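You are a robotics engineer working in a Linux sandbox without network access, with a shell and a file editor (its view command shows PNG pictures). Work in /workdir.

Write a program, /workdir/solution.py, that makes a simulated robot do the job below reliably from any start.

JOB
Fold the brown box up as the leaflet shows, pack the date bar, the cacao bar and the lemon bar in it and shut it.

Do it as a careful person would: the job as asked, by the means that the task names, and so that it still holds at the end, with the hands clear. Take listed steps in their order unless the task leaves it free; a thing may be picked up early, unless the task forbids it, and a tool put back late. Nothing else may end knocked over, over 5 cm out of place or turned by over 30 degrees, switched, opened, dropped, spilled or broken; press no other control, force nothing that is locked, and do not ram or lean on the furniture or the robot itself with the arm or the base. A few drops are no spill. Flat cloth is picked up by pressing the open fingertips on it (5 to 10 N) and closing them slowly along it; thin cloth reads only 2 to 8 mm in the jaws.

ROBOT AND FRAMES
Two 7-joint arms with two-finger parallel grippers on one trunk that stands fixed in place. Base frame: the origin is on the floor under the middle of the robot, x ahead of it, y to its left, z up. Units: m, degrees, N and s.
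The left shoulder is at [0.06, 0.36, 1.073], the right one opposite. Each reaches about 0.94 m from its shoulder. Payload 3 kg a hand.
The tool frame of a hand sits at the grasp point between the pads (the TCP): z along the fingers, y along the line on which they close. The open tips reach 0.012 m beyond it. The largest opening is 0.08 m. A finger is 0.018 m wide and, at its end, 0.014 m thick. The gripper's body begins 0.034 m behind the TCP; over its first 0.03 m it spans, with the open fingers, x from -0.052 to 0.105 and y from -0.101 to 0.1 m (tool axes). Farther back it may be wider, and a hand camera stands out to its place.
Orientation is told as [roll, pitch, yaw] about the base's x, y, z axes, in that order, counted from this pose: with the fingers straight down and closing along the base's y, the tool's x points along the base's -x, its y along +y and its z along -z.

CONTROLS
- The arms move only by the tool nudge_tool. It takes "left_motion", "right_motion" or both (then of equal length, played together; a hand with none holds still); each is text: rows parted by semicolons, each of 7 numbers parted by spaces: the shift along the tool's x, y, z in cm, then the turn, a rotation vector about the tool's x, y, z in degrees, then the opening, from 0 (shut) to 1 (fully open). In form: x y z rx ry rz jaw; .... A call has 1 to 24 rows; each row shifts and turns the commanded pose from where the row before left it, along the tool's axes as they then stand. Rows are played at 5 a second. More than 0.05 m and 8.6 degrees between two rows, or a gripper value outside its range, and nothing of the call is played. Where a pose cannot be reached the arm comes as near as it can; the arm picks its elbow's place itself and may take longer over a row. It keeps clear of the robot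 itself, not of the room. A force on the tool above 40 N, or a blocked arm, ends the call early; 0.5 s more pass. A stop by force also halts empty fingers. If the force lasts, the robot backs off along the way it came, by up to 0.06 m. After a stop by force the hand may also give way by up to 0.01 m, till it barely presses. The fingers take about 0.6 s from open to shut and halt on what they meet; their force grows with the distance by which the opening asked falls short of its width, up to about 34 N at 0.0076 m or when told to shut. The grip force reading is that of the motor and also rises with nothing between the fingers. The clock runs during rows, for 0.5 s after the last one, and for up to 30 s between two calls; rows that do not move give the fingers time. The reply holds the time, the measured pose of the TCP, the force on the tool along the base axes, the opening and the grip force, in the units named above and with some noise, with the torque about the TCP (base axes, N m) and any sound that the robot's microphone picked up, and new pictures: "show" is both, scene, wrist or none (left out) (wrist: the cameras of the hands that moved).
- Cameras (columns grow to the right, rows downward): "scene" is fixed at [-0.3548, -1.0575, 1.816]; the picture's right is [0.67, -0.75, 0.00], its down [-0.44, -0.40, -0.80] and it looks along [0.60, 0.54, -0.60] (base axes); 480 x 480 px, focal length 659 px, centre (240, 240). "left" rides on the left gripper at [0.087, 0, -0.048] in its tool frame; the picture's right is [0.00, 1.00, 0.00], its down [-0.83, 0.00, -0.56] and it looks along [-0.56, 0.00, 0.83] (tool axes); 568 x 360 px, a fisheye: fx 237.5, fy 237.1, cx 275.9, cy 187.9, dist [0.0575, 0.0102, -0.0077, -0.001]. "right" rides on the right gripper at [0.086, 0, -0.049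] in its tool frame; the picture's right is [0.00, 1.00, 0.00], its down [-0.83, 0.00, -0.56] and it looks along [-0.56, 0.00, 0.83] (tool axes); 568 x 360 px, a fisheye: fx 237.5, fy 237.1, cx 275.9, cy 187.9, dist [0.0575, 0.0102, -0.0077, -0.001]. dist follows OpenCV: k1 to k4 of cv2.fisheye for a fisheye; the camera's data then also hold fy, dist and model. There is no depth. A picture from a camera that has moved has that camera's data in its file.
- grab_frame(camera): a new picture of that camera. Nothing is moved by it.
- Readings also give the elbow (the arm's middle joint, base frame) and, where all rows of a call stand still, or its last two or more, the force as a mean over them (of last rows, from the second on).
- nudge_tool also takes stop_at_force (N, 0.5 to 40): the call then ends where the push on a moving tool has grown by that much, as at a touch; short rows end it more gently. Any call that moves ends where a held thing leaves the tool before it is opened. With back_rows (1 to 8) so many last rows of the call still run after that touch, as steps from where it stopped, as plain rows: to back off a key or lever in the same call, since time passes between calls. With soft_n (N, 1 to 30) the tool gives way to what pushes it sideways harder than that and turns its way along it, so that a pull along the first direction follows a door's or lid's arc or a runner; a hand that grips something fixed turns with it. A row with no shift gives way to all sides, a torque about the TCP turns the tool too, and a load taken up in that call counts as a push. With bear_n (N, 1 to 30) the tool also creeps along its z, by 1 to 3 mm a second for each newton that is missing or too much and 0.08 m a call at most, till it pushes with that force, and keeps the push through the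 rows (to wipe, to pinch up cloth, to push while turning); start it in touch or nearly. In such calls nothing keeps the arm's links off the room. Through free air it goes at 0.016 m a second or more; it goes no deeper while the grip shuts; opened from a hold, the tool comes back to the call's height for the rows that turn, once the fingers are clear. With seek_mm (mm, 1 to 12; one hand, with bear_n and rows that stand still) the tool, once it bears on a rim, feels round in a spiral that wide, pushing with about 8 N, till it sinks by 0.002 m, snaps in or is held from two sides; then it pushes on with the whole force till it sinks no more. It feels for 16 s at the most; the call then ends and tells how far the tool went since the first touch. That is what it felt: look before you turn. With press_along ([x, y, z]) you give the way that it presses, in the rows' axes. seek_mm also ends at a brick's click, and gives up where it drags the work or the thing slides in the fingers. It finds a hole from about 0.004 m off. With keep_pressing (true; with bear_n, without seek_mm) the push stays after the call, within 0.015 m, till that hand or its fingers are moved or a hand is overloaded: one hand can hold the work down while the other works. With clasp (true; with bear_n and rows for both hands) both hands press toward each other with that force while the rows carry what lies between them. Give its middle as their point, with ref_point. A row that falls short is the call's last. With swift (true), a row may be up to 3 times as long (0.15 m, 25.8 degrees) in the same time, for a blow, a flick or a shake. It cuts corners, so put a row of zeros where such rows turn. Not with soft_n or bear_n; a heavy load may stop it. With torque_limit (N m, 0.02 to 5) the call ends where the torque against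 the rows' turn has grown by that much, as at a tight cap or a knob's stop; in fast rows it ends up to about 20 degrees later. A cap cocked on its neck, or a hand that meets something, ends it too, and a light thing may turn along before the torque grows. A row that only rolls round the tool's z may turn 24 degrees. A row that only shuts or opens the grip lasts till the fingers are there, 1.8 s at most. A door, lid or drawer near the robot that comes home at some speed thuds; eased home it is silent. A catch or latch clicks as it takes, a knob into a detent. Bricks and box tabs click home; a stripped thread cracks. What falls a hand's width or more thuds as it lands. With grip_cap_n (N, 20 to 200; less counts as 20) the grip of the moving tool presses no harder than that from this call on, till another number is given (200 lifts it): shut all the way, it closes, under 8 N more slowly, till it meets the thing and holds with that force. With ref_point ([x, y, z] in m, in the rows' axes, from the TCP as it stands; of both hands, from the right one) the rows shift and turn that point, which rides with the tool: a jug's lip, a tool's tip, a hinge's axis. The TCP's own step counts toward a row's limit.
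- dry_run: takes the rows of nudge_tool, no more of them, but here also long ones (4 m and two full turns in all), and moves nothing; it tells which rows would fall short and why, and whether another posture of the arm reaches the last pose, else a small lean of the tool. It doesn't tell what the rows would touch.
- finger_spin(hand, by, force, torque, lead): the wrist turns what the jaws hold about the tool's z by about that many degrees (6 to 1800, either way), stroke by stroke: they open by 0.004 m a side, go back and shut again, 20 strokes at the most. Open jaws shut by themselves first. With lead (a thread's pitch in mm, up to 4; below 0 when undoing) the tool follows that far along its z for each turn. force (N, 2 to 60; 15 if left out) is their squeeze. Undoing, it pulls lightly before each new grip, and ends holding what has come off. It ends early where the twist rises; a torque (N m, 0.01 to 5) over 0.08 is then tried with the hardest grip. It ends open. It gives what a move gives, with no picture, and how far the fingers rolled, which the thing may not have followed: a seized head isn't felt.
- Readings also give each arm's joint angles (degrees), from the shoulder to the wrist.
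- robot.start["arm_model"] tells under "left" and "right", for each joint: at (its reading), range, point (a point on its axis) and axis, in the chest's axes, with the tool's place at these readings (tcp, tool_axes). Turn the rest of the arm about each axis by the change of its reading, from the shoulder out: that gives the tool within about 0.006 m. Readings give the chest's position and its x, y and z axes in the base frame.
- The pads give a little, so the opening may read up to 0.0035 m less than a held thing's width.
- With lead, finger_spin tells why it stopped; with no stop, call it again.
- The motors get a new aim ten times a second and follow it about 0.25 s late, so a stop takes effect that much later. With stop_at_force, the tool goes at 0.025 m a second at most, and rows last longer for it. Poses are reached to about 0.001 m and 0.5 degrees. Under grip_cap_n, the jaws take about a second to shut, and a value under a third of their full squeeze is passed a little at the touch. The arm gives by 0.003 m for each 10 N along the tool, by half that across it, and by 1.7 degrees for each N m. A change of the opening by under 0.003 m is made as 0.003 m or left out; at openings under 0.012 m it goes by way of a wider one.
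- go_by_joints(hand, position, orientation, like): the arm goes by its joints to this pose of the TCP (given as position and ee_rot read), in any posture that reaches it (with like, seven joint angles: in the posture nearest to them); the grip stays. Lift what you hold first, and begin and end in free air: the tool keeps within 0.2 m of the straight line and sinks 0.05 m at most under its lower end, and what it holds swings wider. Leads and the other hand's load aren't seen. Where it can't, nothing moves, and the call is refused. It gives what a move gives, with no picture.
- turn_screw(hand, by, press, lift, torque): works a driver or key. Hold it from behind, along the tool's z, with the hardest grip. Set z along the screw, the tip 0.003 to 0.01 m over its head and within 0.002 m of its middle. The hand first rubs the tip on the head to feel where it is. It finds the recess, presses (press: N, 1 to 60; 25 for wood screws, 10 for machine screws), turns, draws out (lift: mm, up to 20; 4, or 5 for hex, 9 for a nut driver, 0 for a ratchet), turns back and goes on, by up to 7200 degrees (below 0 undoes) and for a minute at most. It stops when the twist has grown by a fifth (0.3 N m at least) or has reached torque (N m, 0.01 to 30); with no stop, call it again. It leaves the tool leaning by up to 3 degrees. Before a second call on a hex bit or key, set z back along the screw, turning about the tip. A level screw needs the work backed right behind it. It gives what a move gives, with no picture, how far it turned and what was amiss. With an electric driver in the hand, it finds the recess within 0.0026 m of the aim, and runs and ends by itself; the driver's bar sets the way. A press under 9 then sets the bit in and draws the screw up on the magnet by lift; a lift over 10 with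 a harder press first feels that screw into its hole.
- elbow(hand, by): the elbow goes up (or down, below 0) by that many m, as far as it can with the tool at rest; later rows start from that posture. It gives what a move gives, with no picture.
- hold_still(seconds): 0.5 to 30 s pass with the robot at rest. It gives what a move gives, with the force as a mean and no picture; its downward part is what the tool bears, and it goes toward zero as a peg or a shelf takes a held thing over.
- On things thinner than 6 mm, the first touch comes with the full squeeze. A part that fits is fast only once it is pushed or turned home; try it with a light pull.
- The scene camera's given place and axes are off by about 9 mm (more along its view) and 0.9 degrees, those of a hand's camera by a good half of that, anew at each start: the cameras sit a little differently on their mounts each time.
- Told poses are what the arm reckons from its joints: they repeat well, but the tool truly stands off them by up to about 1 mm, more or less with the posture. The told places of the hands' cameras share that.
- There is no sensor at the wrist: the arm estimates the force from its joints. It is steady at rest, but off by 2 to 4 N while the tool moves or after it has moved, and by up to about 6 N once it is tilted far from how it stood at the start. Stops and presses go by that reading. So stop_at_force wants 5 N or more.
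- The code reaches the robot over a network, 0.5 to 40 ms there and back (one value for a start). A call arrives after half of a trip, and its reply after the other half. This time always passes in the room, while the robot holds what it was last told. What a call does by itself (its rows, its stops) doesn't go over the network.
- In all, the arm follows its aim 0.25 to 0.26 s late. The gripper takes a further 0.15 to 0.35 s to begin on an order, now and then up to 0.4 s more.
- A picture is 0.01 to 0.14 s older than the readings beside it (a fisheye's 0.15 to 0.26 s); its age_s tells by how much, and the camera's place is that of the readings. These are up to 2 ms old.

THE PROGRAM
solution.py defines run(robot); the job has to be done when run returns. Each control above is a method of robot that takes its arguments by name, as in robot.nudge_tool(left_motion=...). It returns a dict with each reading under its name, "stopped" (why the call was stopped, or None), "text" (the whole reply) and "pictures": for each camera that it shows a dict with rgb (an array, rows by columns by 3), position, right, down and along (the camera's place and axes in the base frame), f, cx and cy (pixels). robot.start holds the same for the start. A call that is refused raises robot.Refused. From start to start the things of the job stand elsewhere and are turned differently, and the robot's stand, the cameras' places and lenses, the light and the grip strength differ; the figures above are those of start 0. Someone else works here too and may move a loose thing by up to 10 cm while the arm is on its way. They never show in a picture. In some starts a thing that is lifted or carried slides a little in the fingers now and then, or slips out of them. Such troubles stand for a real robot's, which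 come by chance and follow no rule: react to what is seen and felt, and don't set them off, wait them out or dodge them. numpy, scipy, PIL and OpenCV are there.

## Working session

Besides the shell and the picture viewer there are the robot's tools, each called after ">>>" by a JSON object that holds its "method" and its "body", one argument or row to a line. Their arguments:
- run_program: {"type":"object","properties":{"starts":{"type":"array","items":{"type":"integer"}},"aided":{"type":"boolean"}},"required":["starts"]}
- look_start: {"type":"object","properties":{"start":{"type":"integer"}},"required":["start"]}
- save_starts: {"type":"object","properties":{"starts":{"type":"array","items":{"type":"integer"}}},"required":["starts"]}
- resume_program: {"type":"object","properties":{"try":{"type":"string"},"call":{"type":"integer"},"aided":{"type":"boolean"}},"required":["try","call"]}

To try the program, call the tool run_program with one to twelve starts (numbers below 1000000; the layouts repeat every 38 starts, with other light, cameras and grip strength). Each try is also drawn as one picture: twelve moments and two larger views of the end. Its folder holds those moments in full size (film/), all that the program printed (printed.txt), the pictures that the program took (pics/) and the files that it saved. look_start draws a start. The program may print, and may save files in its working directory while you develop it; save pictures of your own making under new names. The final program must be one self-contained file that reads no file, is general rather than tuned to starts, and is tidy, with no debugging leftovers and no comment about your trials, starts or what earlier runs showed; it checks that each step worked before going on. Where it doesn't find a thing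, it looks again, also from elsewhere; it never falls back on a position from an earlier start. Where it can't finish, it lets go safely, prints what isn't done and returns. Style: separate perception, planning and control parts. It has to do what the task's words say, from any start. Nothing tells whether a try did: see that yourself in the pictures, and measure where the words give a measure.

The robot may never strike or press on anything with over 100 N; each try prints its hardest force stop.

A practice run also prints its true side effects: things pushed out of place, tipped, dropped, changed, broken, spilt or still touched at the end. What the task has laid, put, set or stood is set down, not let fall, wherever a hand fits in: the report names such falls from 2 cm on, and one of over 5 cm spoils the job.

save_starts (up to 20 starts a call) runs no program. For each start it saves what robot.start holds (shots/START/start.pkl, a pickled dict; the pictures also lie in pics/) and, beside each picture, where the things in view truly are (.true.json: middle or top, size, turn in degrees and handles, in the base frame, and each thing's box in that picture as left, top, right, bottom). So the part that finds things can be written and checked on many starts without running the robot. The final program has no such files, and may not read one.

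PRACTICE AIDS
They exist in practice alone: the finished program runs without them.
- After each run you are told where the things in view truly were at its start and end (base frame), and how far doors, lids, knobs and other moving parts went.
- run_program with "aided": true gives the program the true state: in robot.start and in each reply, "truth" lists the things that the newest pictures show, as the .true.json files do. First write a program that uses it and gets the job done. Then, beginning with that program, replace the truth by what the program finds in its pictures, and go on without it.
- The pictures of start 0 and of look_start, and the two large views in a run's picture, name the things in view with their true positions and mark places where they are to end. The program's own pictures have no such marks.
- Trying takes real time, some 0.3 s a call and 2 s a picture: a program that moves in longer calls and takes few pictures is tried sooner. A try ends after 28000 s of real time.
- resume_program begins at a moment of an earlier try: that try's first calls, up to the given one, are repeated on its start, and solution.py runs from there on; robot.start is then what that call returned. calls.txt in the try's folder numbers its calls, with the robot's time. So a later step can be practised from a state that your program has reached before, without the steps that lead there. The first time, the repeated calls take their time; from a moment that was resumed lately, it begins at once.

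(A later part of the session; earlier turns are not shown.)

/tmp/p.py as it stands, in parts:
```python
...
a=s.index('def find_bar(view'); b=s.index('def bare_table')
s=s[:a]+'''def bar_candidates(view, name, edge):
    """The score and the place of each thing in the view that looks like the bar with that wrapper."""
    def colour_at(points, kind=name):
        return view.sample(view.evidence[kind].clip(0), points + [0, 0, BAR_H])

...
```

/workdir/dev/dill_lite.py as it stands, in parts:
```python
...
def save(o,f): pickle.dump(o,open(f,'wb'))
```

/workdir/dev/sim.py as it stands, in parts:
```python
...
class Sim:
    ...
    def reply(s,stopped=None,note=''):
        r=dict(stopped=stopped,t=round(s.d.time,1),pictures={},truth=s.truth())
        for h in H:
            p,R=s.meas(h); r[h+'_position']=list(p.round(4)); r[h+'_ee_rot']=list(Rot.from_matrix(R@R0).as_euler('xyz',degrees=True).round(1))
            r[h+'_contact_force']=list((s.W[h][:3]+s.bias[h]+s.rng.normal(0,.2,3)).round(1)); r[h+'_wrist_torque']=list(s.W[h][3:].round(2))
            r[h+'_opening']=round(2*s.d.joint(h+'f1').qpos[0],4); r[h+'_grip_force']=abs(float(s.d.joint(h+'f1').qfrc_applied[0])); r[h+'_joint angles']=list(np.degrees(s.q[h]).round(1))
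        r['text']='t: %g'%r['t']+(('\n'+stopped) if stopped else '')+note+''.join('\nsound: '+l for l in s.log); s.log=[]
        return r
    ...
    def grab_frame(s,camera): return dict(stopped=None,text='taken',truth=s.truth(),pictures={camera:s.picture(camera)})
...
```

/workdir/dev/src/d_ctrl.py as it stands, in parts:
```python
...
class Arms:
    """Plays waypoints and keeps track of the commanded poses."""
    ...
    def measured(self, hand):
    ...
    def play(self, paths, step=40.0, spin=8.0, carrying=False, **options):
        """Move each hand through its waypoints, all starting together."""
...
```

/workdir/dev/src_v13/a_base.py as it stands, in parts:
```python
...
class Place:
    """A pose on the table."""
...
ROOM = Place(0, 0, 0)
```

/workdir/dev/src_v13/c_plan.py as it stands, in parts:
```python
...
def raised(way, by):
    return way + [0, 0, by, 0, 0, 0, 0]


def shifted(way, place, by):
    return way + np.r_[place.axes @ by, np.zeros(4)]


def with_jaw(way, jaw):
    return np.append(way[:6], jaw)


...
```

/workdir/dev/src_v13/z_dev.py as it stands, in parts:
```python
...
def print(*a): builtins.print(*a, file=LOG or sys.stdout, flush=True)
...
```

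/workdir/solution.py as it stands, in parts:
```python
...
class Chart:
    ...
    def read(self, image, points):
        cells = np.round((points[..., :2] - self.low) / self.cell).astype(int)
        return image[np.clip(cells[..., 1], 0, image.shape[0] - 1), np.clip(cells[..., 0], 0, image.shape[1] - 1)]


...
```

View /workdir/dev/v/a.png

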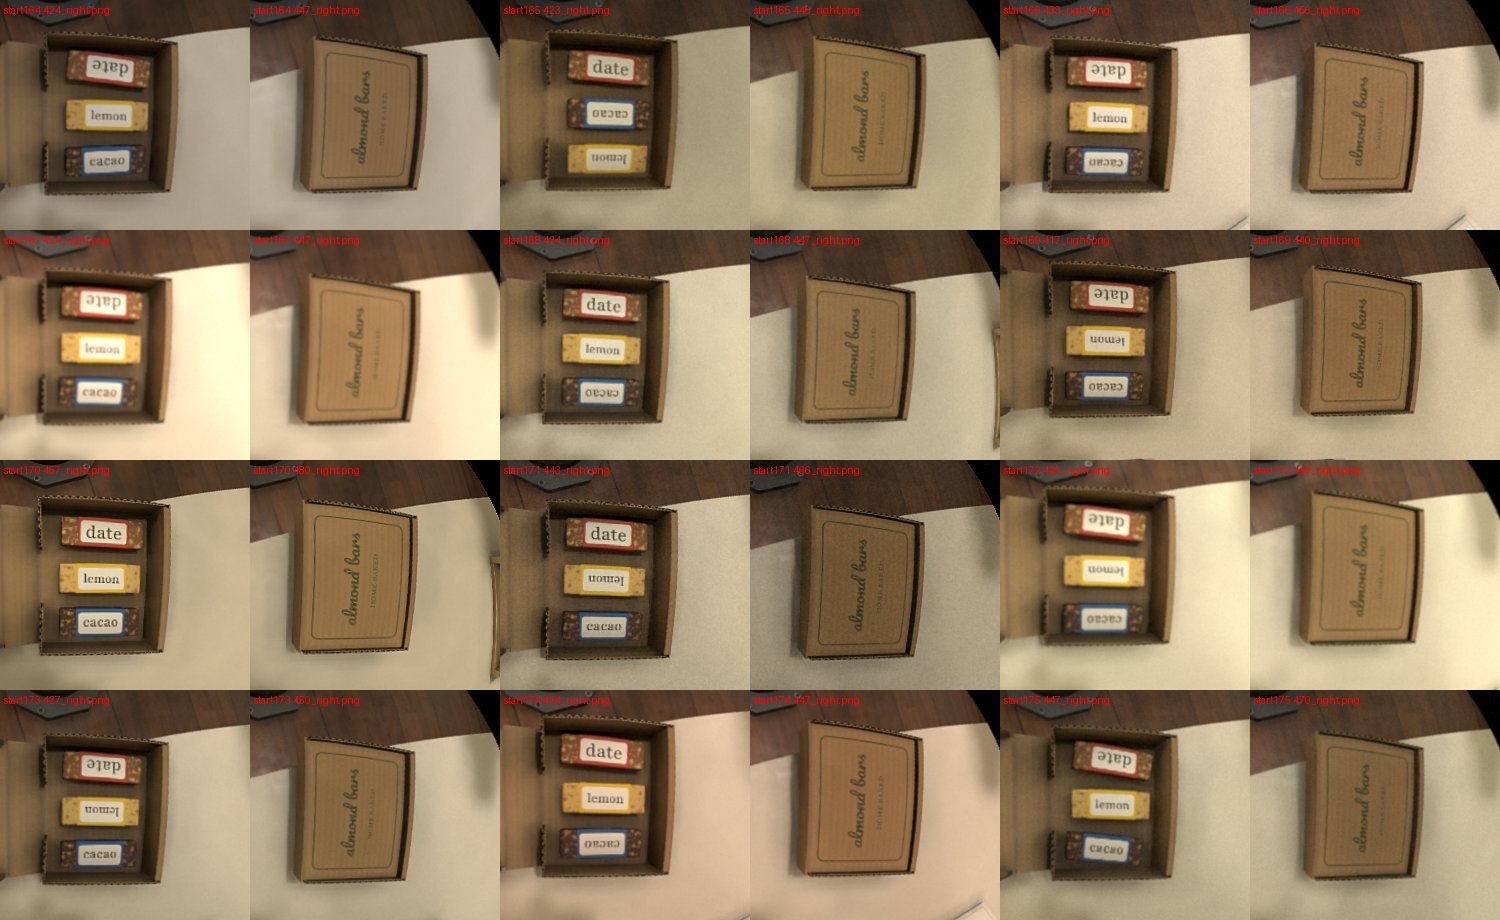

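```bash
cd /workdir; for s in 164 165 166 167 168 169 170 171 172 173 174 175; do echo -n "$s: joints: "; grep go_by runs/066_start$s/calls.txt | awk '{printf "%s(%s) ",$1,$2}'; echo -n " | pics: "; ls runs/066_start$s/pics/*.png | xargs -n1 basename | sort -n | sed -E 's/^0*//; s/_left.png/L/; s/_right.png/R/; s/_scene.png/S/' | tr '\n' ' '; echo; done; sed -n 20,50p runs/066_start175/calls.txt | tr '\n' ';'; ls runs/066_start175 runs/066_start175/film
```

```text
164: joints: 103(184.6)  | pics: L R S 6R 9R 13R 19L 22L 26L 29L 33L 46R 65R 76R 93R 112R 135R 152R 170R 187R 196R 230R 239R 254R 269R 284R 293R 308R 313L 317L 320L 323L 351R 363L 391R 402L 424R 447R 
165: joints: 104(187.6) 252(488.4)  | pics: L R S 6R 9R 13R 19L 22L 26L 29L 33L 47R 65R 76R 93R 112R 135R 152R 170R 187R 196R 230R 239R 254R 270R 285R 298R 313R 318L 321L 324L 328L 356R 362L 389R 401L 423R 446R 
166: joints: 103(186.2)  | pics: L R S 6R 9R 13R 19L 22L 26L 29L 33L 46R 65R 76R 93R 112R 135R 144R 161R 179R 196R 205R 239R 248R 263R 278R 293R 302R 317R 322L 325L 328L 332L 360R 373L 400R 412L 433R 456R 
167: joints: 103(184.6)  | pics: L R S 6R 9R 13R 19L 22L 26L 29L 33L 46R 65R 76R 93R 112R 135R 152R 170R 187R 196R 230R 239R 254R 269R 284R 293R 308R 314L 317L 320L 323L 351R 362L 391R 402L 424R 447R 
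168: joints: 103(180.7)  | pics: L R S 6R 9R 13R 19L 22L 26L 29L 33L 46R 64R 75R 92R 111R 134R 151R 169R 186R 195R 230R 238R 254R 269R 284R 292R 308R 313L 316L 319L 322L 350R 362L 390R 402L 424R 447R 
169: joints: 103(181.7)  | pics: L R S 6R 9R 13R 19L 22L 26L 29L 33L 46R 64R 75R 92R 112R 135R 152R 170R 187R 196R 230R 239R 254R 269R 284R 293R 308R 314L 317L 320L 323L 351R 356L 384R 396L 417R 440R 
170: joints: 103(182.5) 337(634.7) 338(637.3)  | pics: L R S 6R 9R 13R 19L 22L 26L 29L 33L 46R 64R 75R 92R 111R 134R 143R 160R 178R 195R 204R 238R 247R 262R 277R 292R 301R 316R 321L 324L 327L 331L 358R 363L 391R 396L 423R 435L 457R 480R 
171: joints: 103(180.8)  | pics: L R S 6R 9R 13R 19L 22L 26L 29L 33L 46R 65R 76R 93R 112R 135R 152R 170R 187R 196R 230R 239R 254R 269R 284R 293R 308R 313L 317L 320L 330L 334L 337L 340L 349L 377R 389L 417R 422L 443R 466R 
172: joints: 103(189.2)  | pics: L R S 6R 9R 13R 19L 22L 26L 29L 33L 46R 65R 76R 93R 111R 134R 152R 169R 186R 195R 230R 238R 254R 269R 284R 292R 308R 313L 316L 319L 329L 357R 363L 391R 404L 426R 449R 
173: joints: 103(184.9)  | pics: L R S 6R 9R 13R 19L 22L 26L 29L 33L 46R 65R 76R 93R 112R 135R 144R 162R 179R 196R 205R 240R 248R 264R 279R 294R 302R 317R 323L 326L 329L 332L 360R 365L 394R 405L 427R 450R 
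174: joints: 103(185.4)  | pics: L R S 6R 9R 13R 19L 22L 26L 29L 33L 46R 64R 75R 92R 111R 134R 151R 169R 186R 195R 229R 238R 253R 268R 283R 292R 307R 312L 316L 319L 329L 358R 370L 398R 403L 424R 447R 
175: joints: 41(54.4) 42(56.1) 123(205.1)  | pics: L R S 6R 9R 13R 19L 22L 26L 29L 33L 57R 60R 70R 89R 99R 116R 135R 157R 175R 192R 209R 218R 252R 261R 276R 291R 306R 314R 330R 335L 338L 341L 344L 372R 384L 412R 425L 447R 470R 
20 24.0 s nudge_tool;21 24.9 s nudge_tool;22 24.9 s grab_frame;23 26.4 s nudge_tool;24 27.3 s nudge_tool;25 27.3 s grab_frame;26 28.5 s nudge_tool;27 29.4 s nudge_tool;28 29.4 s grab_frame;29 37.0 s nudge_tool;30 37.9 s nudge_tool;31 40.8 s nudge_tool;32 42.1 s nudge_tool;33 43.6 s nudge_tool;34 45.2 s nudge_tool;35 46.7 s nudge_tool;36 47.4 s nudge_tool;37 48.5 s nudge_tool;38 50.0 s nudge_tool;39 51.4 s nudge_tool;40 53.7 s nudge_tool;41 54.4 s go_by_joints;42 56.1 s go_by_joints;43 57.0 s nudge_tool;44 57.9 s nudge_tool;45 60.2 s nudge_tool;46 61.1 s nudge_tool;47 61.1 s grab_frame;48 62.4 s nudge_tool;49 63.3 s nudge_tool;50 63.3 s grab_frame;runs/066_start175:
calls.txt
film
film.png
pics
printed.txt
solution.py

runs/066_start175/film:
00_0s.png
01_37s.png
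02_60s.png
03_96s.png
04_139s.png
05_193s.png
06_243s.png
07_342s.png
08_478s.png
09_623s.png
10_693s.png
11_772s.png
```

```bash
cd /workdir; sed -n 28,44p runs/066_start175/calls.txt | tr '\n' ';'; echo; sed -n 28,44p runs/066_start164/calls.txt | tr '\n' ';'; echo; sed -n 305,420p runs/066_start170/calls.txt | sed 's/nudge_tool//; s/ s / /' | tr '\n' ';'; cat dev/p/mk.py; python3 -c "
from PIL import Image
ims=[Image.open(f).convert('RGB') for f in ['runs/066_start175/film/01_37s.png','runs/066_start175/film/02_60s.png','runs/066_start175/pics/057_right.png']]
print([i.size for i in ims])
S=Image.new('RGB',(sum(i.width for i in ims),max(i.height for i in ims)));x=0
for i in ims: S.paste(i,(x,0)); x+=i.width
S.save('dev/v/a.png')"
```

```text
28 29.4 s grab_frame;29 37.0 s nudge_tool;30 37.9 s nudge_tool;31 40.8 s nudge_tool;32 42.1 s nudge_tool;33 43.6 s nudge_tool;34 45.2 s nudge_tool;35 46.7 s nudge_tool;36 47.4 s nudge_tool;37 48.5 s nudge_tool;38 50.0 s nudge_tool;39 51.4 s nudge_tool;40 53.7 s nudge_tool;41 54.4 s go_by_joints;42 56.1 s go_by_joints;43 57.0 s nudge_tool;44 57.9 s nudge_tool;
28 30.6 s grab_frame;29 38.6 s nudge_tool;30 39.6 s nudge_tool;31 42.3 s nudge_tool;32 43.6 s nudge_tool;33 45.2 s nudge_tool;34 49.5 s nudge_tool;35 50.2 s nudge_tool;36 52.7 s nudge_tool;37 53.7 s nudge_tool;38 53.7 s grab_frame;39 57.8 s nudge_tool;40 59.1 s nudge_tool;41 61.6 s nudge_tool;42 63.0 s nudge_tool;43 65.3 s nudge_tool;44 67.1 s nudge_tool;
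305 584.4 ;306 586.4 ;307 587.9 ;308 590.6 ;309 591.5 ;310 594.0 ;311 595.0 ;312 595.0 grab_frame;313 599.1 ;314 600.0 ;315 601.7 ;316 603.1 ;317 603.1 grab_frame;318 604.2 ;319 605.7 ;320 607.2 ;321 608.7 ;322 610.3 ;323 611.8 ;324 613.3 ;325 614.8 ;326 616.4 ;327 617.7 ;328 619.2 ;329 620.5 ;330 623.3 ;331 624.9 ;332 626.0 ;333 628.1 ;334 629.6 ;335 630.3 ;336 631.5 ;337 634.7 go_by_joints;338 637.3 go_by_joints;339 638.2 ;340 639.1 ;341 641.6 ;342 642.5 ;343 642.6 grab_frame;344 646.8 ;345 648.5 ;346 652.0 ;347 653.4 ;348 653.4 grab_frame;349 654.7 ;350 656.1 ;351 657.6 ;352 659.1 ;353 660.6 ;354 662.1 ;355 663.5 ;356 665.0 ;357 666.5 ;358 668.0 ;359 669.5 ;360 670.8 ;361 674.3 ;362 676.8 ;363 679.5 ;364 681.4 ;365 682.9 ;366 684.2 ;367 685.6 ;368 687.5 ;369 689.0 ;370 691.8 ;371 692.7 ;372 695.2 ;373 696.1 ;374 696.1 grab_frame;375 699.4 ;376 700.3 ;377 704.1 ;378 705.8 ;379 707.8 ;380 708.9 ;381 711.8 ;382 712.5 ;383 715.4 ;384 716.7 ;385 716.7 grab_frame;386 718.6 ;387 720.2 ;388 721.7 ;389 723.2 ;390 724.7 ;391 726.2 ;392 727.8 ;393 729.3 ;394 730.8 ;395 732.1 ;396 733.6 ;397 735.1 ;398 740.5 ;399 741.2 ;400 743.6 ;401 746.4 ;402 749.3 ;403 750.2 ;404 752.8 ;405 753.7 ;406 753.7 grab_frame;407 757.3 ;408 758.8 ;409 760.9 ;410 762.4 ;411 764.7 ;412 770.0 ;413 770.7 ;414 772.8 ;415 775.7 ;416 777.5 ;417 778.8 ;418 780.1 ;419 781.6 ;420 782.3 ;import sys; sys.path.insert(0,'/workdir/dev')
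from loc import final
open('/workdir/solution.py','w').write(final()+'''
def setup(robot):
    arms = Arms(robot); arms.aim['left'] = with_jaw(arms.aim['left'], 50)
    hover = arms.aim['left'].copy(); hover[4:6] = 0
    return arms, hover, np.r_[hover[:2], 17, hover[3:]]
def wg(r): return '%.1f/%.0f' % (r['left_opening'] * 1000, r['left_grip_force']) + ('!' if r['stopped'] else '')
'''+open(sys.argv[1]).read())
[(640, 400), (640, 400), (568, 360)]
```

View /workdir/dev/v/a.png

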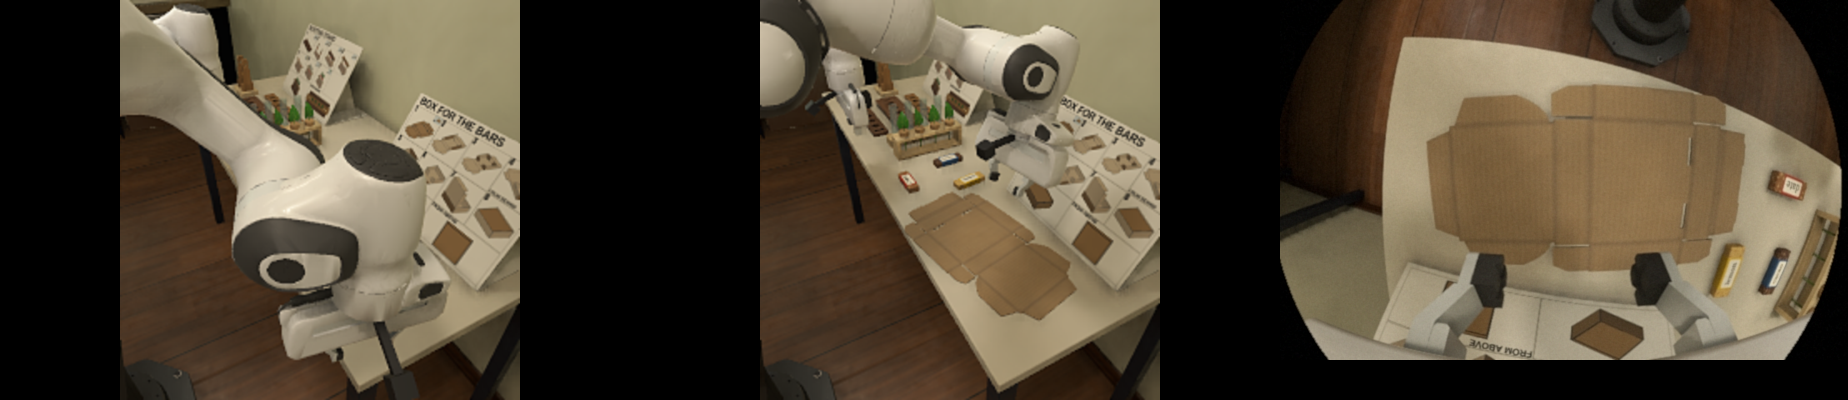

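```bash
cd /workdir; for d in runs/0[3-6]*_start*; do [ -f $d/log.txt ] && { l=$(grep -E "^(pressed|dragged)" $d/log.txt | head -2 | sed -E 's/ +t [0-9.]+ \| l .*\| r//; s/ w[0-9.]+ g[0-9]+//' | tr '\n' ' '); echo "${d##*/} $l"; }; done | grep dragged | tail -45
```

```text
039_start89 pressed e(1.5 0.5 6.2) F(-7.0 -0.4 12.6) dragged e(5.1 0.0 6.2) F(3.4 1.2 11.5) 
039_start92 pressed e(0.2 0.3 6.4) F(-5.3 -0.1 12.8) dragged e(2.7 -0.5 6.3) F(1.2 -2.2 12.3) 
040_start50 pressed e(0.7 0.4 6.0) F(-1.5 -1.8 11.7) dragged e(3.8 0.0 6.1) F(4.4 -3.2 10.4) 
040_start52 pressed e(0.5 0.4 5.9) F(-4.3 -0.9 13.5) dragged e(3.2 0.6 5.7) F(5.9 -0.4 10.2) 
040_start53 pressed e(0.6 -0.3 6.3) F(-1.3 -0.3 9.2) dragged e(3.3 0.2 6.1) F(5.8 0.3 11.8) 
040_start55 pressed e(0.8 1.8 5.9) F(-1.2 0.5 9.8) dragged e(2.4 1.5 6.2) F(3.3 0.5 13.7) 
040_start57 pressed e(1.0 -0.3 6.2) F(-2.0 0.3 12.8) dragged e(3.8 -0.8 6.5) F(6.0 0.5 9.7) 
040_start58 pressed e(0.2 1.1 6.0) F(-2.6 0.0 11.2) dragged e(3.8 1.0 6.1) F(4.1 -0.3 11.4) 
040_start59 pressed e(1.9 1.8 6.2) F(-2.7 0.2 13.6) dragged e(4.8 1.8 6.2) F(6.5 0.8 11.8) 
040_start60 pressed e(1.4 1.0 6.5) F(-2.2 0.0 11.0) dragged e(2.8 0.9 6.5) F(3.9 0.0 11.0) 
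040_start61 pressed e(0.7 0.3 6.4) F(-4.3 -0.8 12.8) dragged e(4.3 -0.4 6.5) F(5.4 0.3 10.8) 
040_start62 pressed e(0.7 0.6 5.8) F(-4.3 -0.6 10.4) dragged e(4.0 0.4 5.9) F(4.1 -0.7 11.0) 
040_start89 pressed e(1.2 -0.3 6.2) F(-6.9 -0.8 9.1) dragged e(3.8 -1.2 6.2) F(3.4 0.7 12.3) 
040_start92 pressed e(1.1 -0.3 6.3) F(-5.9 -0.9 13.2) dragged e(3.4 -2.1 6.4) F(1.3 -1.9 11.6) 
044_start114 pressed e(0.7 0.5 6.8) F(-5.8 -0.7 16.6) q13,47,1,98,-1,35,15 dragged e(3.2 -0.2 6.8) F(4.4 2.9 12.2) q15,35,1,122,-2,22,18 
044_start115 pressed e(0.8 0.5 5.8) F(-4.9 -2.0 10.8) q18,41,1,109,-1,29,20 dragged e(3.8 0.2 5.8) F(4.5 0.4 8.9) q15,36,1,120,-1,23,16 
044_start117 pressed e(1.9 -0.3 5.9) F(-1.7 0.0 10.4) q7,52,-0,89,0,39,7 dragged e(5.1 0.3 5.9) F(4.4 -0.7 12.9) q14,34,-0,125,0,20,14 
044_start150 pressed e(0.6 0.1 5.8) F(-2.8 -0.7 10.2) q18,45,2,102,-2,33,20 dragged e(4.3 0.4 5.9) F(5.9 0.3 9.5) q14,37,1,119,-2,24,17 
046_start122 pressed e(0.7 0.3 6.4) F(-4.1 -2.0 10.8) dragged e(4.4 0.1 6.5) F(5.7 -1.8 11.4) 
046_start123 pressed e(-0.2 0.5 6.0) F(-2.8 -0.6 13.3) dragged e(2.4 -0.3 6.2) F(4.3 -0.4 11.7) 
046_start124 pressed e(0.6 0.1 6.2) F(-4.6 -0.2 11.7) dragged e(4.4 -0.0 6.3) F(6.2 1.4 12.3) 
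046_start125 pressed e(0.8 0.5 5.5) F(-1.7 -0.4 12.0) dragged e(4.2 -0.5 5.9) F(3.5 -0.1 12.3) 
046_start127 pressed e(1.6 0.1 6.3) F(-3.7 -0.8 12.6) dragged e(3.5 0.4 6.2) F(4.6 1.6 12.9) 
046_start128 pressed e(1.1 -0.5 6.4) F(-5.3 -0.9 12.8) dragged e(4.2 -0.1 6.5) F(5.6 -1.1 9.6) 
046_start129 pressed e(1.0 0.3 6.2) F(-4.5 -1.9 11.5) dragged e(3.4 0.6 6.1) F(4.0 -1.6 11.7) 
046_start130 pressed e(0.5 0.7 6.1) F(-6.1 -0.6 13.2) dragged e(2.7 -0.7 6.1) F(2.5 -2.7 9.5) 
046_start131 pressed e(0.4 0.1 6.4) F(-5.0 -0.9 12.6) dragged e(2.9 -1.1 6.1) F(5.3 -1.1 10.5) 
046_start132 pressed e(1.5 0.3 6.0) F(-0.9 1.2 10.3) dragged e(3.7 -0.8 6.1) F(4.3 -0.8 11.9) 
046_start133 pressed e(1.4 0.9 6.2) F(-4.3 -3.0 13.1) dragged e(4.4 0.5 5.9) F(5.3 -1.6 8.1) 
052_start125 pressed e(0.1 0.2 5.7) F(-2.2 -2.3 9.5) dragged e(4.7 -0.8 5.7) F(4.7 -0.1 13.4) 
052_start127 pressed e(1.3 -0.3 6.1) F(-2.6 -1.3 16.0) dragged e(3.7 -0.2 6.2) F(5.6 0.2 14.2) 
052_start129 pressed e(0.6 0.9 6.1) F(-6.1 -1.6 11.2) dragged e(3.8 0.6 6.1) F(4.5 -0.3 12.3) 
052_start134 pressed e(0.2 0.3 5.9) F(-4.7 -2.2 14.8) dragged e(4.1 0.6 5.8) F(3.8 0.5 11.5) 
052_start135 pressed e(0.7 0.8 6.4) F(-6.2 -3.3 11.7) dragged e(3.8 1.4 6.4) F(3.1 -2.7 11.5) 
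052_start136 pressed e(0.9 0.1 6.2) F(-3.6 0.7 10.3) dragged e(4.4 -0.4 6.2) F(5.3 1.4 10.4) 
052_start137 pressed e(1.5 0.8 6.0) F(-4.6 -2.1 12.0) dragged e(4.7 0.4 5.9) F(3.4 0.1 10.0) 
052_start139 pressed e(1.6 1.8 6.0) F(-4.0 -1.0 12.6) dragged e(2.5 2.2 6.2) F(0.8 -0.8 12.6) 
052_start141 pressed e(0.6 0.8 6.3) F(-4.7 -2.9 13.5) dragged e(2.8 -0.5 6.2) F(3.7 -3.6 10.4) 
052_start144 pressed e(0.7 1.5 6.1) F(-0.9 1.3 11.8) dragged e(2.4 1.0 6.2) F(4.4 1.8 11.4) 
052_start145 pressed e(0.1 1.1 6.1) F(-6.5 -3.0 12.0) dragged e(3.9 0.6 6.0) F(2.5 -0.9 10.2) 
054_start160 pressed e(1.6 0.2 6.7) F(-4.6 -0.2 11.5) dragged e(3.8 0.3 6.8) F(5.1 0.6 11.0) 
065_start160 pressed e(1.3 1.2 6.8) F(-6.4 -1.1 13.8) dragged e(3.0 0.9 6.6) F(4.5 -0.2 11.6) 
065_start48 pressed e(0.8 -0.2 6.7) F(-2.4 -3.3 12.1) dragged e(4.0 -0.7 6.5) F(4.9 -0.1 11.6) 
065_start80 pressed e(1.8 -0.4 6.2) F(-3.6 -3.2 13.5) dragged e(5.1 -0.3 6.2) F(5.6 -1.1 13.2) 
065_start89 pressed e(-0.4 -0.7 6.0) F(-6.8 -1.5 12.4) dragged e(2.6 -1.4 6.1) F(2.5 0.8 8.2) 
```

```bash
cd /workdir; cat > dev/p/a.py <<'E'
def run(robot):
    arms = Arms(robot); arms.aim['right'] = with_jaw(arms.aim['right'], 80)
    def show(tag):
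        r = arms.reply; print(tag, arms.measured('right').round(1), r['right_contact_force'], r['right_wrist_torque'], r['right_joint angles'], r['stopped'])
    show('start')
    box = Place(668, -127, 192); goal = Place(610, -200, 192)
    press = arms.aim['right'].copy(); press[2] = 9; press[4:6] = 0
    arms.play({'right': [press]}, 4); show('pressed')
    for y in (-8, -16, -32, -48):
        try: arms.play({'right': [shifted(press, ROOM, (0, y, 0))]}, 8)
        except Halt as e: print(arms.reply['text'][:400]); break
        show(y)
    arms.play({'right': [raised(arms.aim['right'], 30)]})
E
python3 dev/p/mk.py dev/p/a.py
```

```text
(no output)
```

>>> {"method": "resume_program", "body": {
  "try": "066_start175",
  "call": 34,
  "aided": true
}}

```text
start 175: the program ran to its end; ended at 50 s after 6 calls; force stops 1, the hardest at 40 N; side effects: none; picture: runs/067_start175/film.png
truly, at the start (base frame, m): brown box middle [0.668, -0.127, 0.741], turned -168.0 degrees; date bar middle [0.613, 0.122, 0.749], turned 180.0 degrees; brown box inside top [0.668, -0.128, 0.743], turned -168.0 degrees; cacao bar middle [0.771, 0.177, 0.749], turned 92.0 degrees; lemon bar middle [0.776, 0.044, 0.749], turned 97.0 degrees; pothos cutting middle [0.669, 0.285, 0.824], turned -20.0 degrees; brown box right back ear middle [0.586, -0.238, 0.741], turned to 0.0 degrees (shut 90.0, open 0.0); brown box back wall middle [0.687, -0.218, 0.741], turned to -0.0 degrees (shut 90.0, open 0.0); brown box right side middle [0.567, -0.148, 0.741], turned to 0.0 degrees (shut 90.0, open 0.0); brown box right lid wing middle [0.615, -0.326, 0.741], turned to 0.0 degrees (shut 90.0, open 0.0); brown box lid middle [0.705, -0.304, 0.741], turned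 to 0.0 degrees (shut 90.0, open 0.0); pothos cutting middle [0.723, 0.285, 0.824], turned 20.0 degrees; brown box left back ear middle [0.788, -0.196, 0.741], turned to 0.0 degrees (shut 90.0, open 0.0); brown box left side middle [0.769, -0.105, 0.741], turned to 0.0 degrees (shut 90.0, open 0.0); brown box front wall middle [0.649, -0.035, 0.741], turned to -0.0 degrees (shut 90.0, open 0.0); brown box right front ear middle [0.547, -0.055, 0.741], turned to -0.0 degrees (shut 90.0, open 0.0)
truly, at the end (base frame, m): brown box middle [0.672, -0.183, 0.741], turned -167.0 degrees; date bar middle [0.613, 0.122, 0.749], turned 180.0 degrees; brown box inside top [0.672, -0.184, 0.743], turned -167.0 degrees; cacao bar middle [0.771, 0.177, 0.749], turned 92.0 degrees; lemon bar middle [0.776, 0.044, 0.749], turned 97.0 degrees; brown box back wall middle [0.692, -0.274, 0.741], turned to 0.0 degrees (shut 90.0, open 0.0); brown box left side middle [0.772, -0.16, 0.742], turned to 0.2 degrees (shut 90.0, open 0.0); brown box right side middle [0.571, -0.205, 0.742], turned to 0.2 degrees (shut 90.0, open 0.0); brown box front wall middle [0.651, -0.092, 0.742], turned to 0.1 degrees (shut 90.0, open 0.0); brown box right back ear middle [0.591, -0.296, 0.742], turned to 0.2 degrees (shut 90.0, open 0.0); brown box left back ear middle [0.792, -0.25, 0.742], turned to 0.2 degrees (shut 90.0, open 0.0); brown box wall top middle [0.646, -0.067, 0.742], turned to 0.0 degrees (shut 90.0, open 0.0); brown box left front ear middle [0.751, -0.067, 0.742], turned to 0.0 degrees (shut 90.0, open 0.0); brown box right front ear middle [0.55, -0.112, 0.742], turned to 0.0 degrees (shut 90.0, open 0.0); brown box inner wall middle [0.64, -0.043, 0.742], turned to 0.0 degrees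 (shut 90.0, open 0.0); brown box lid middle [0.711, -0.359, 0.742], turned to 0.0 degrees (shut 90.0, open 0.0)
truly, parts that move: brown box right back ear turns from 90 (shut) to 0 (open) degrees: 0 at the start, 0 to 0.2 on the way, 0.2 at the end; brown box back wall turns from 90 (shut) to 0 (open) degrees: -0 at the start, -0 to -0 on the way, 0 at the end; brown box right side turns from 90 (shut) to 0 (open) degrees: 0 at the start, 0 to 0.2 on the way, 0.2 at the end; brown box right lid wing turns from 90 (shut) to 0 (open) degrees: 0 at the start, 0 to 0 on the way, 0 at the end; brown box lid turns from 90 (shut) to 0 (open) degrees: 0 at the start, 0 to 0 on the way, 0 at the end; brown box left back ear turns from 90 (shut) to 0 (open) degrees: 0 at the start, 0 to 0.2 on the way, 0.2 at the end; brown box left side turns from 90 (shut) to 0 (open) degrees: 0 at the start, 0 to 0.2 on the way, 0.2 at the end; brown box front wall turns from 90 (shut) to 0 (open) degrees: -0 at the start, -0 to 0.2 on the way, 0.1 at the end
start [ 6.748e+02 -1.499e+02  1.530e+01  3.000e-01 -1.000e-01 -1.000e-01
  8.000e+01] [-1.5, -0.7, 1.3] [0.11, -0.34, 0.14] [17.6, 45.0, 1.3, 101.7, -1.8, 33.2, 19.7] stopped in row 6 (right hand): the force on the tool passed its limit at 40 N (the readings are from after the stop); the commanded pose is now the measured one
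pressed [ 6.753e+02 -1.494e+02  1.510e+01  4.000e-01  0.000e+00 -3.000e-01
  8.000e+01] [-5.5, -1.9, 11.4] [-0.02, -0.25, 0.1] [17.6, 45.2, 1.3, 101.6, -1.8, 33.0, 19.7] None
-8 [ 6.761e+02 -1.544e+02  1.500e+01  4.000e-01  0.000e+00 -4.000e-01
  7.980e+01] [-0.4, 4.7, 10.4] [-0.25, -0.19, -0.08] [17.2, 45.0, 1.3, 102.0, -1.8, 32.7, 19.2] None
-16 [ 6.770e+02 -1.623e+02  1.490e+01  4.000e-01  0.000e+00 -4.000e-01
  7.980e+01] [-1.1, 4.4, 10.4] [-0.03, -0.05, 0.03] [16.6, 44.8, 1.2, 102.4, -1.8, 32.5, 18.6] None
-32 [ 6.767e+02 -1.790e+02  1.510e+01  4.000e-01  0.000e+00 -4.000e-01
  7.950e+01] [0.9, 3.5, 10.0] [-0.06, 0.06, 0.02] [15.2, 44.1, 1.2, 103.7, -1.7, 31.8, 17.1] None
-48 [ 6.770e+02 -1.945e+02  1.490e+01  4.000e-01  0.000e+00 -4.000e-01
  8.000e+01] [-1.0, 5.2, 10.6] [-0.29, -0.1, -0.03] [13.9, 43.6, 1.1, 104.8, -1.7, 31.2, 15.7] None
```

```bash
cd /workdir; cat > dev/p/a.py <<'E'
def run(robot):
    r = robot.start
    print(r['stopped'], r['left_position'], r['left_opening'], r['left_grip_force'])
    for t in robot.grab_frame(camera='left').get('truth', []):
        if t['name'].endswith('bar'): print(t['name'], t['centre'], t['yaw'])
E
python3 dev/p/mk.py dev/p/a.py; python3 -c "
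from PIL import Image
ims=[Image.open('runs/066_start170/pics/'+f).convert('RGB') for f in ['363_left.png','391_right.png','396_left.png']]
S=Image.new('RGB',(sum(i.width for i in ims),max(i.height for i in ims)));x=0
for i in ims: S.paste(i,(x,0)); x+=i.width
S.save('dev/v/a.png')"
```

```text
(no output)
```

>>> {"method": "resume_program", "body": {
  "try": "066_start170",
  "call": 330,
  "aided": true
}}

```text
start 170: the program ran to its end; ended at 623 s after 1 calls; force stops 0; side effects: cacao bar was let fall 3 cm into its place; picture: runs/068_start170/film.png
truly, at the start (base frame, m): brown box middle [0.71, -0.234, 0.741], turned -179.0 degrees; date bar middle [0.574, 0.028, 0.749], turned -10.0 degrees; brown box inside top [0.71, -0.236, 0.743], turned -179.0 degrees; cacao bar middle [0.681, 0.022, 0.749], turned -45.0 degrees; lemon bar middle [0.831, 0.007, 0.749], turned -70.0 degrees; pothos cutting middle [0.669, 0.185, 0.824], turned -20.0 degrees; pothos cutting middle [0.723, 0.185, 0.824], turned 20.0 degrees; pothos cutting middle [0.777, 0.185, 0.824], turned -5.0 degrees; glass tube middle [0.669, 0.275, 0.813], turned -90.0 degrees; glass tube middle [0.723, 0.275, 0.813], turned -90.0 degrees; pothos cutting middle [0.831, 0.185, 0.824], turned 10.0 degrees; cutting holder middle [0.75, 0.185, 0.777], turned -90.0 degrees; glass tube middle [0.777, 0.275, 0.813], turned -90.0 degrees; brown box right side middle [0.607, -0.236, 0.741], turned to 0.0 degrees (shut 90.0, open 0.0); brown box right back ear middle [0.61, -0.329, 0.741], turned to 0.0 degrees (shut 90.0, open 0.0); glass tube middle [0.831, 0.275, 0.813], turned -90.0 degrees
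truly, at the end (base frame, m): brown box middle [0.604, -0.148, 0.741], turned 163.0 degrees; date bar middle [0.557, -0.13, 0.752], turned -18.0 degrees; brown box inside top [0.604, -0.149, 0.743], turned 163.0 degrees; cacao bar middle [0.654, 0.01, 0.749], turned -17.0 degrees; lemon bar middle [0.831, 0.007, 0.749], turned -70.0 degrees; brown box wall top middle [0.624, -0.082, 0.785], turned to 89.0 degrees (shut 90.0, open 0.0); brown box front wall middle [0.625, -0.079, 0.763], turned to 89.3 degrees (shut 90.0, open 0.0); brown box inner wall middle [0.623, -0.086, 0.763], turned to 90.0 degrees (shut 90.0, open 0.0); brown box left front ear middle [0.677, -0.098, 0.763], turned to 89.5 degrees (shut 90.0, open 0.0); brown box left side middle [0.682, -0.172, 0.763], turned to 89.0 degrees (shut 90.0, open 0.0); brown box right side middle [0.526, -0.124, 0.763], turned to 89.8 degrees (shut 90.0, open 0.0); brown box left back ear middle [0.639, -0.229, 0.763], turned to 92.5 degrees (shut 90.0, open 0.0); brown box right back ear middle [0.53, -0.195, 0.763], turned to 91.8 degrees (shut 90.0, open 0.0); brown box lid flap middle [0.537, -0.365, 0.84], turned to 63.2 degrees (shut 90.0, open 0.0); brown box back wall middle [0.577, -0.234, 0.752], turned to 27.9 degrees (shut 90.0, open 0.0); cutting holder middle [0.75, 0.185, 0.777], turned -90.0 degrees
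truly, parts that move: brown box right side turns from 90 (shut) to 0 (open) degrees: 0 at the start, 0 to 135.4 on the way, 89.8 at the end; brown box right back ear turns from 90 (shut) to 0 (open) degrees: 0 at the start, -1.7 to 172.1 on the way, 91.8 at the end; brown box back wall turns from 90 (shut) to 0 (open) degrees: -0 at the start, -1 to 82.8 on the way, 27.9 at the end; brown box front wall turns from 90 (shut) to 0 (open) degrees: -0 at the start, -0.1 to 92.5 on the way, 89.3 at the end; brown box right front ear turns from 90 (shut) to 0 (open) degrees: -0 at the start, -1.7 to 172 on the way, 89.5 at the end; brown box left side turns from 90 (shut) to 0 (open) degrees: 0 at the start, 0 to 136.8 on the way, 89 at the end; brown box wall top turns from 90 (shut) to 0 (open) degrees: -0 at the start, -0 to 98 on the way, 89 at the end; brown box lid turns from 90 (shut) to 0 (open) degrees: 0 at the start, -0.4 to 12.4 on the way, -0.4 at the end
stopped in row 13 (left hand): the held thing left the tool; the commanded pose is now the measured one [0.6489, -0.0249, 0.8086] 0.0288 0.1
date bar [0.557, -0.13, 0.752] -18.0
cacao bar [0.654, 0.01, 0.749] -17.0
lemon bar [0.831, 0.007, 0.749] -70.0
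```

View /workdir/dev/v/a.png

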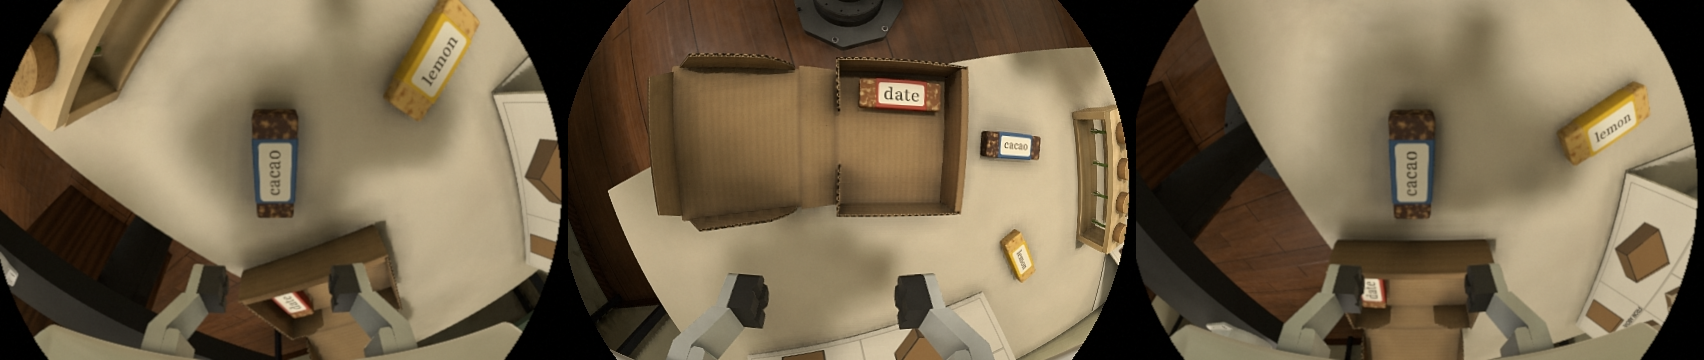

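```bash
cd /workdir; cp dev/final_066.py solution.py; cmp solution.py runs/066_start164/solution.py && echo same; grep -nE "open\(|debug|report\(|truth|pickle|print\(|\.save|imwrite" solution.py; grep -nE "^\s*#" solution.py; wc -l solution.py; python3 - <<'E'
import ast
t=ast.parse(open('/workdir/solution.py').read())
names={n.id for n in ast.walk(t) if isinstance(n,ast.Name) and isinstance(n.ctx,ast.Load)}|{n.attr for n in ast.walk(t) if isinstance(n,ast.Attribute)}
defs=[n.name for n in ast.walk(t) if isinstance(n,(ast.FunctionDef,ast.ClassDef))]+[x.id for n in t.body if isinstance(n,ast.Assign) for tg in n.targets for x in ast.walk(tg) if isinstance(x,ast.Name)]
print('unused:',[d for d in defs if d not in names and not d.startswith('__')])
E
```

```text
same
1489:            print("Stopped: %s. Not done: %s." % (trouble, "; ".join(what for what, _ in steps[done:])))
9:# Lengths are in mm and angles in degrees throughout; heights count from the table top.
10:# Box frame: origin under the middle of the base, +y toward the lid, +x toward the right side.
72:# ---------------------------------------------------------------- perception
176:        # The rim of the lens and the part with the hand's own fingers tell nothing.
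505:# ------------------------------------------------------------------ planning
506:# A waypoint is [x, y, z of the TCP, yaw, lean about x, lean about y, opening].
896:# ------------------------------------------------------------------- control
941:                # Card that gives in the jaws is reported as lost, so the rest is still played.
1024:# ------------------------------------------------------------------- the job
1050:    # Getting about
1086:    # Looking
1142:    # Moving the box
1162:        # The fingers slip on the card, so they go a little farther than it has to.
1202:    # Folding
1350:    # Packing
1442:    # Shutting
1492 solution.py
unused: ['run']
```

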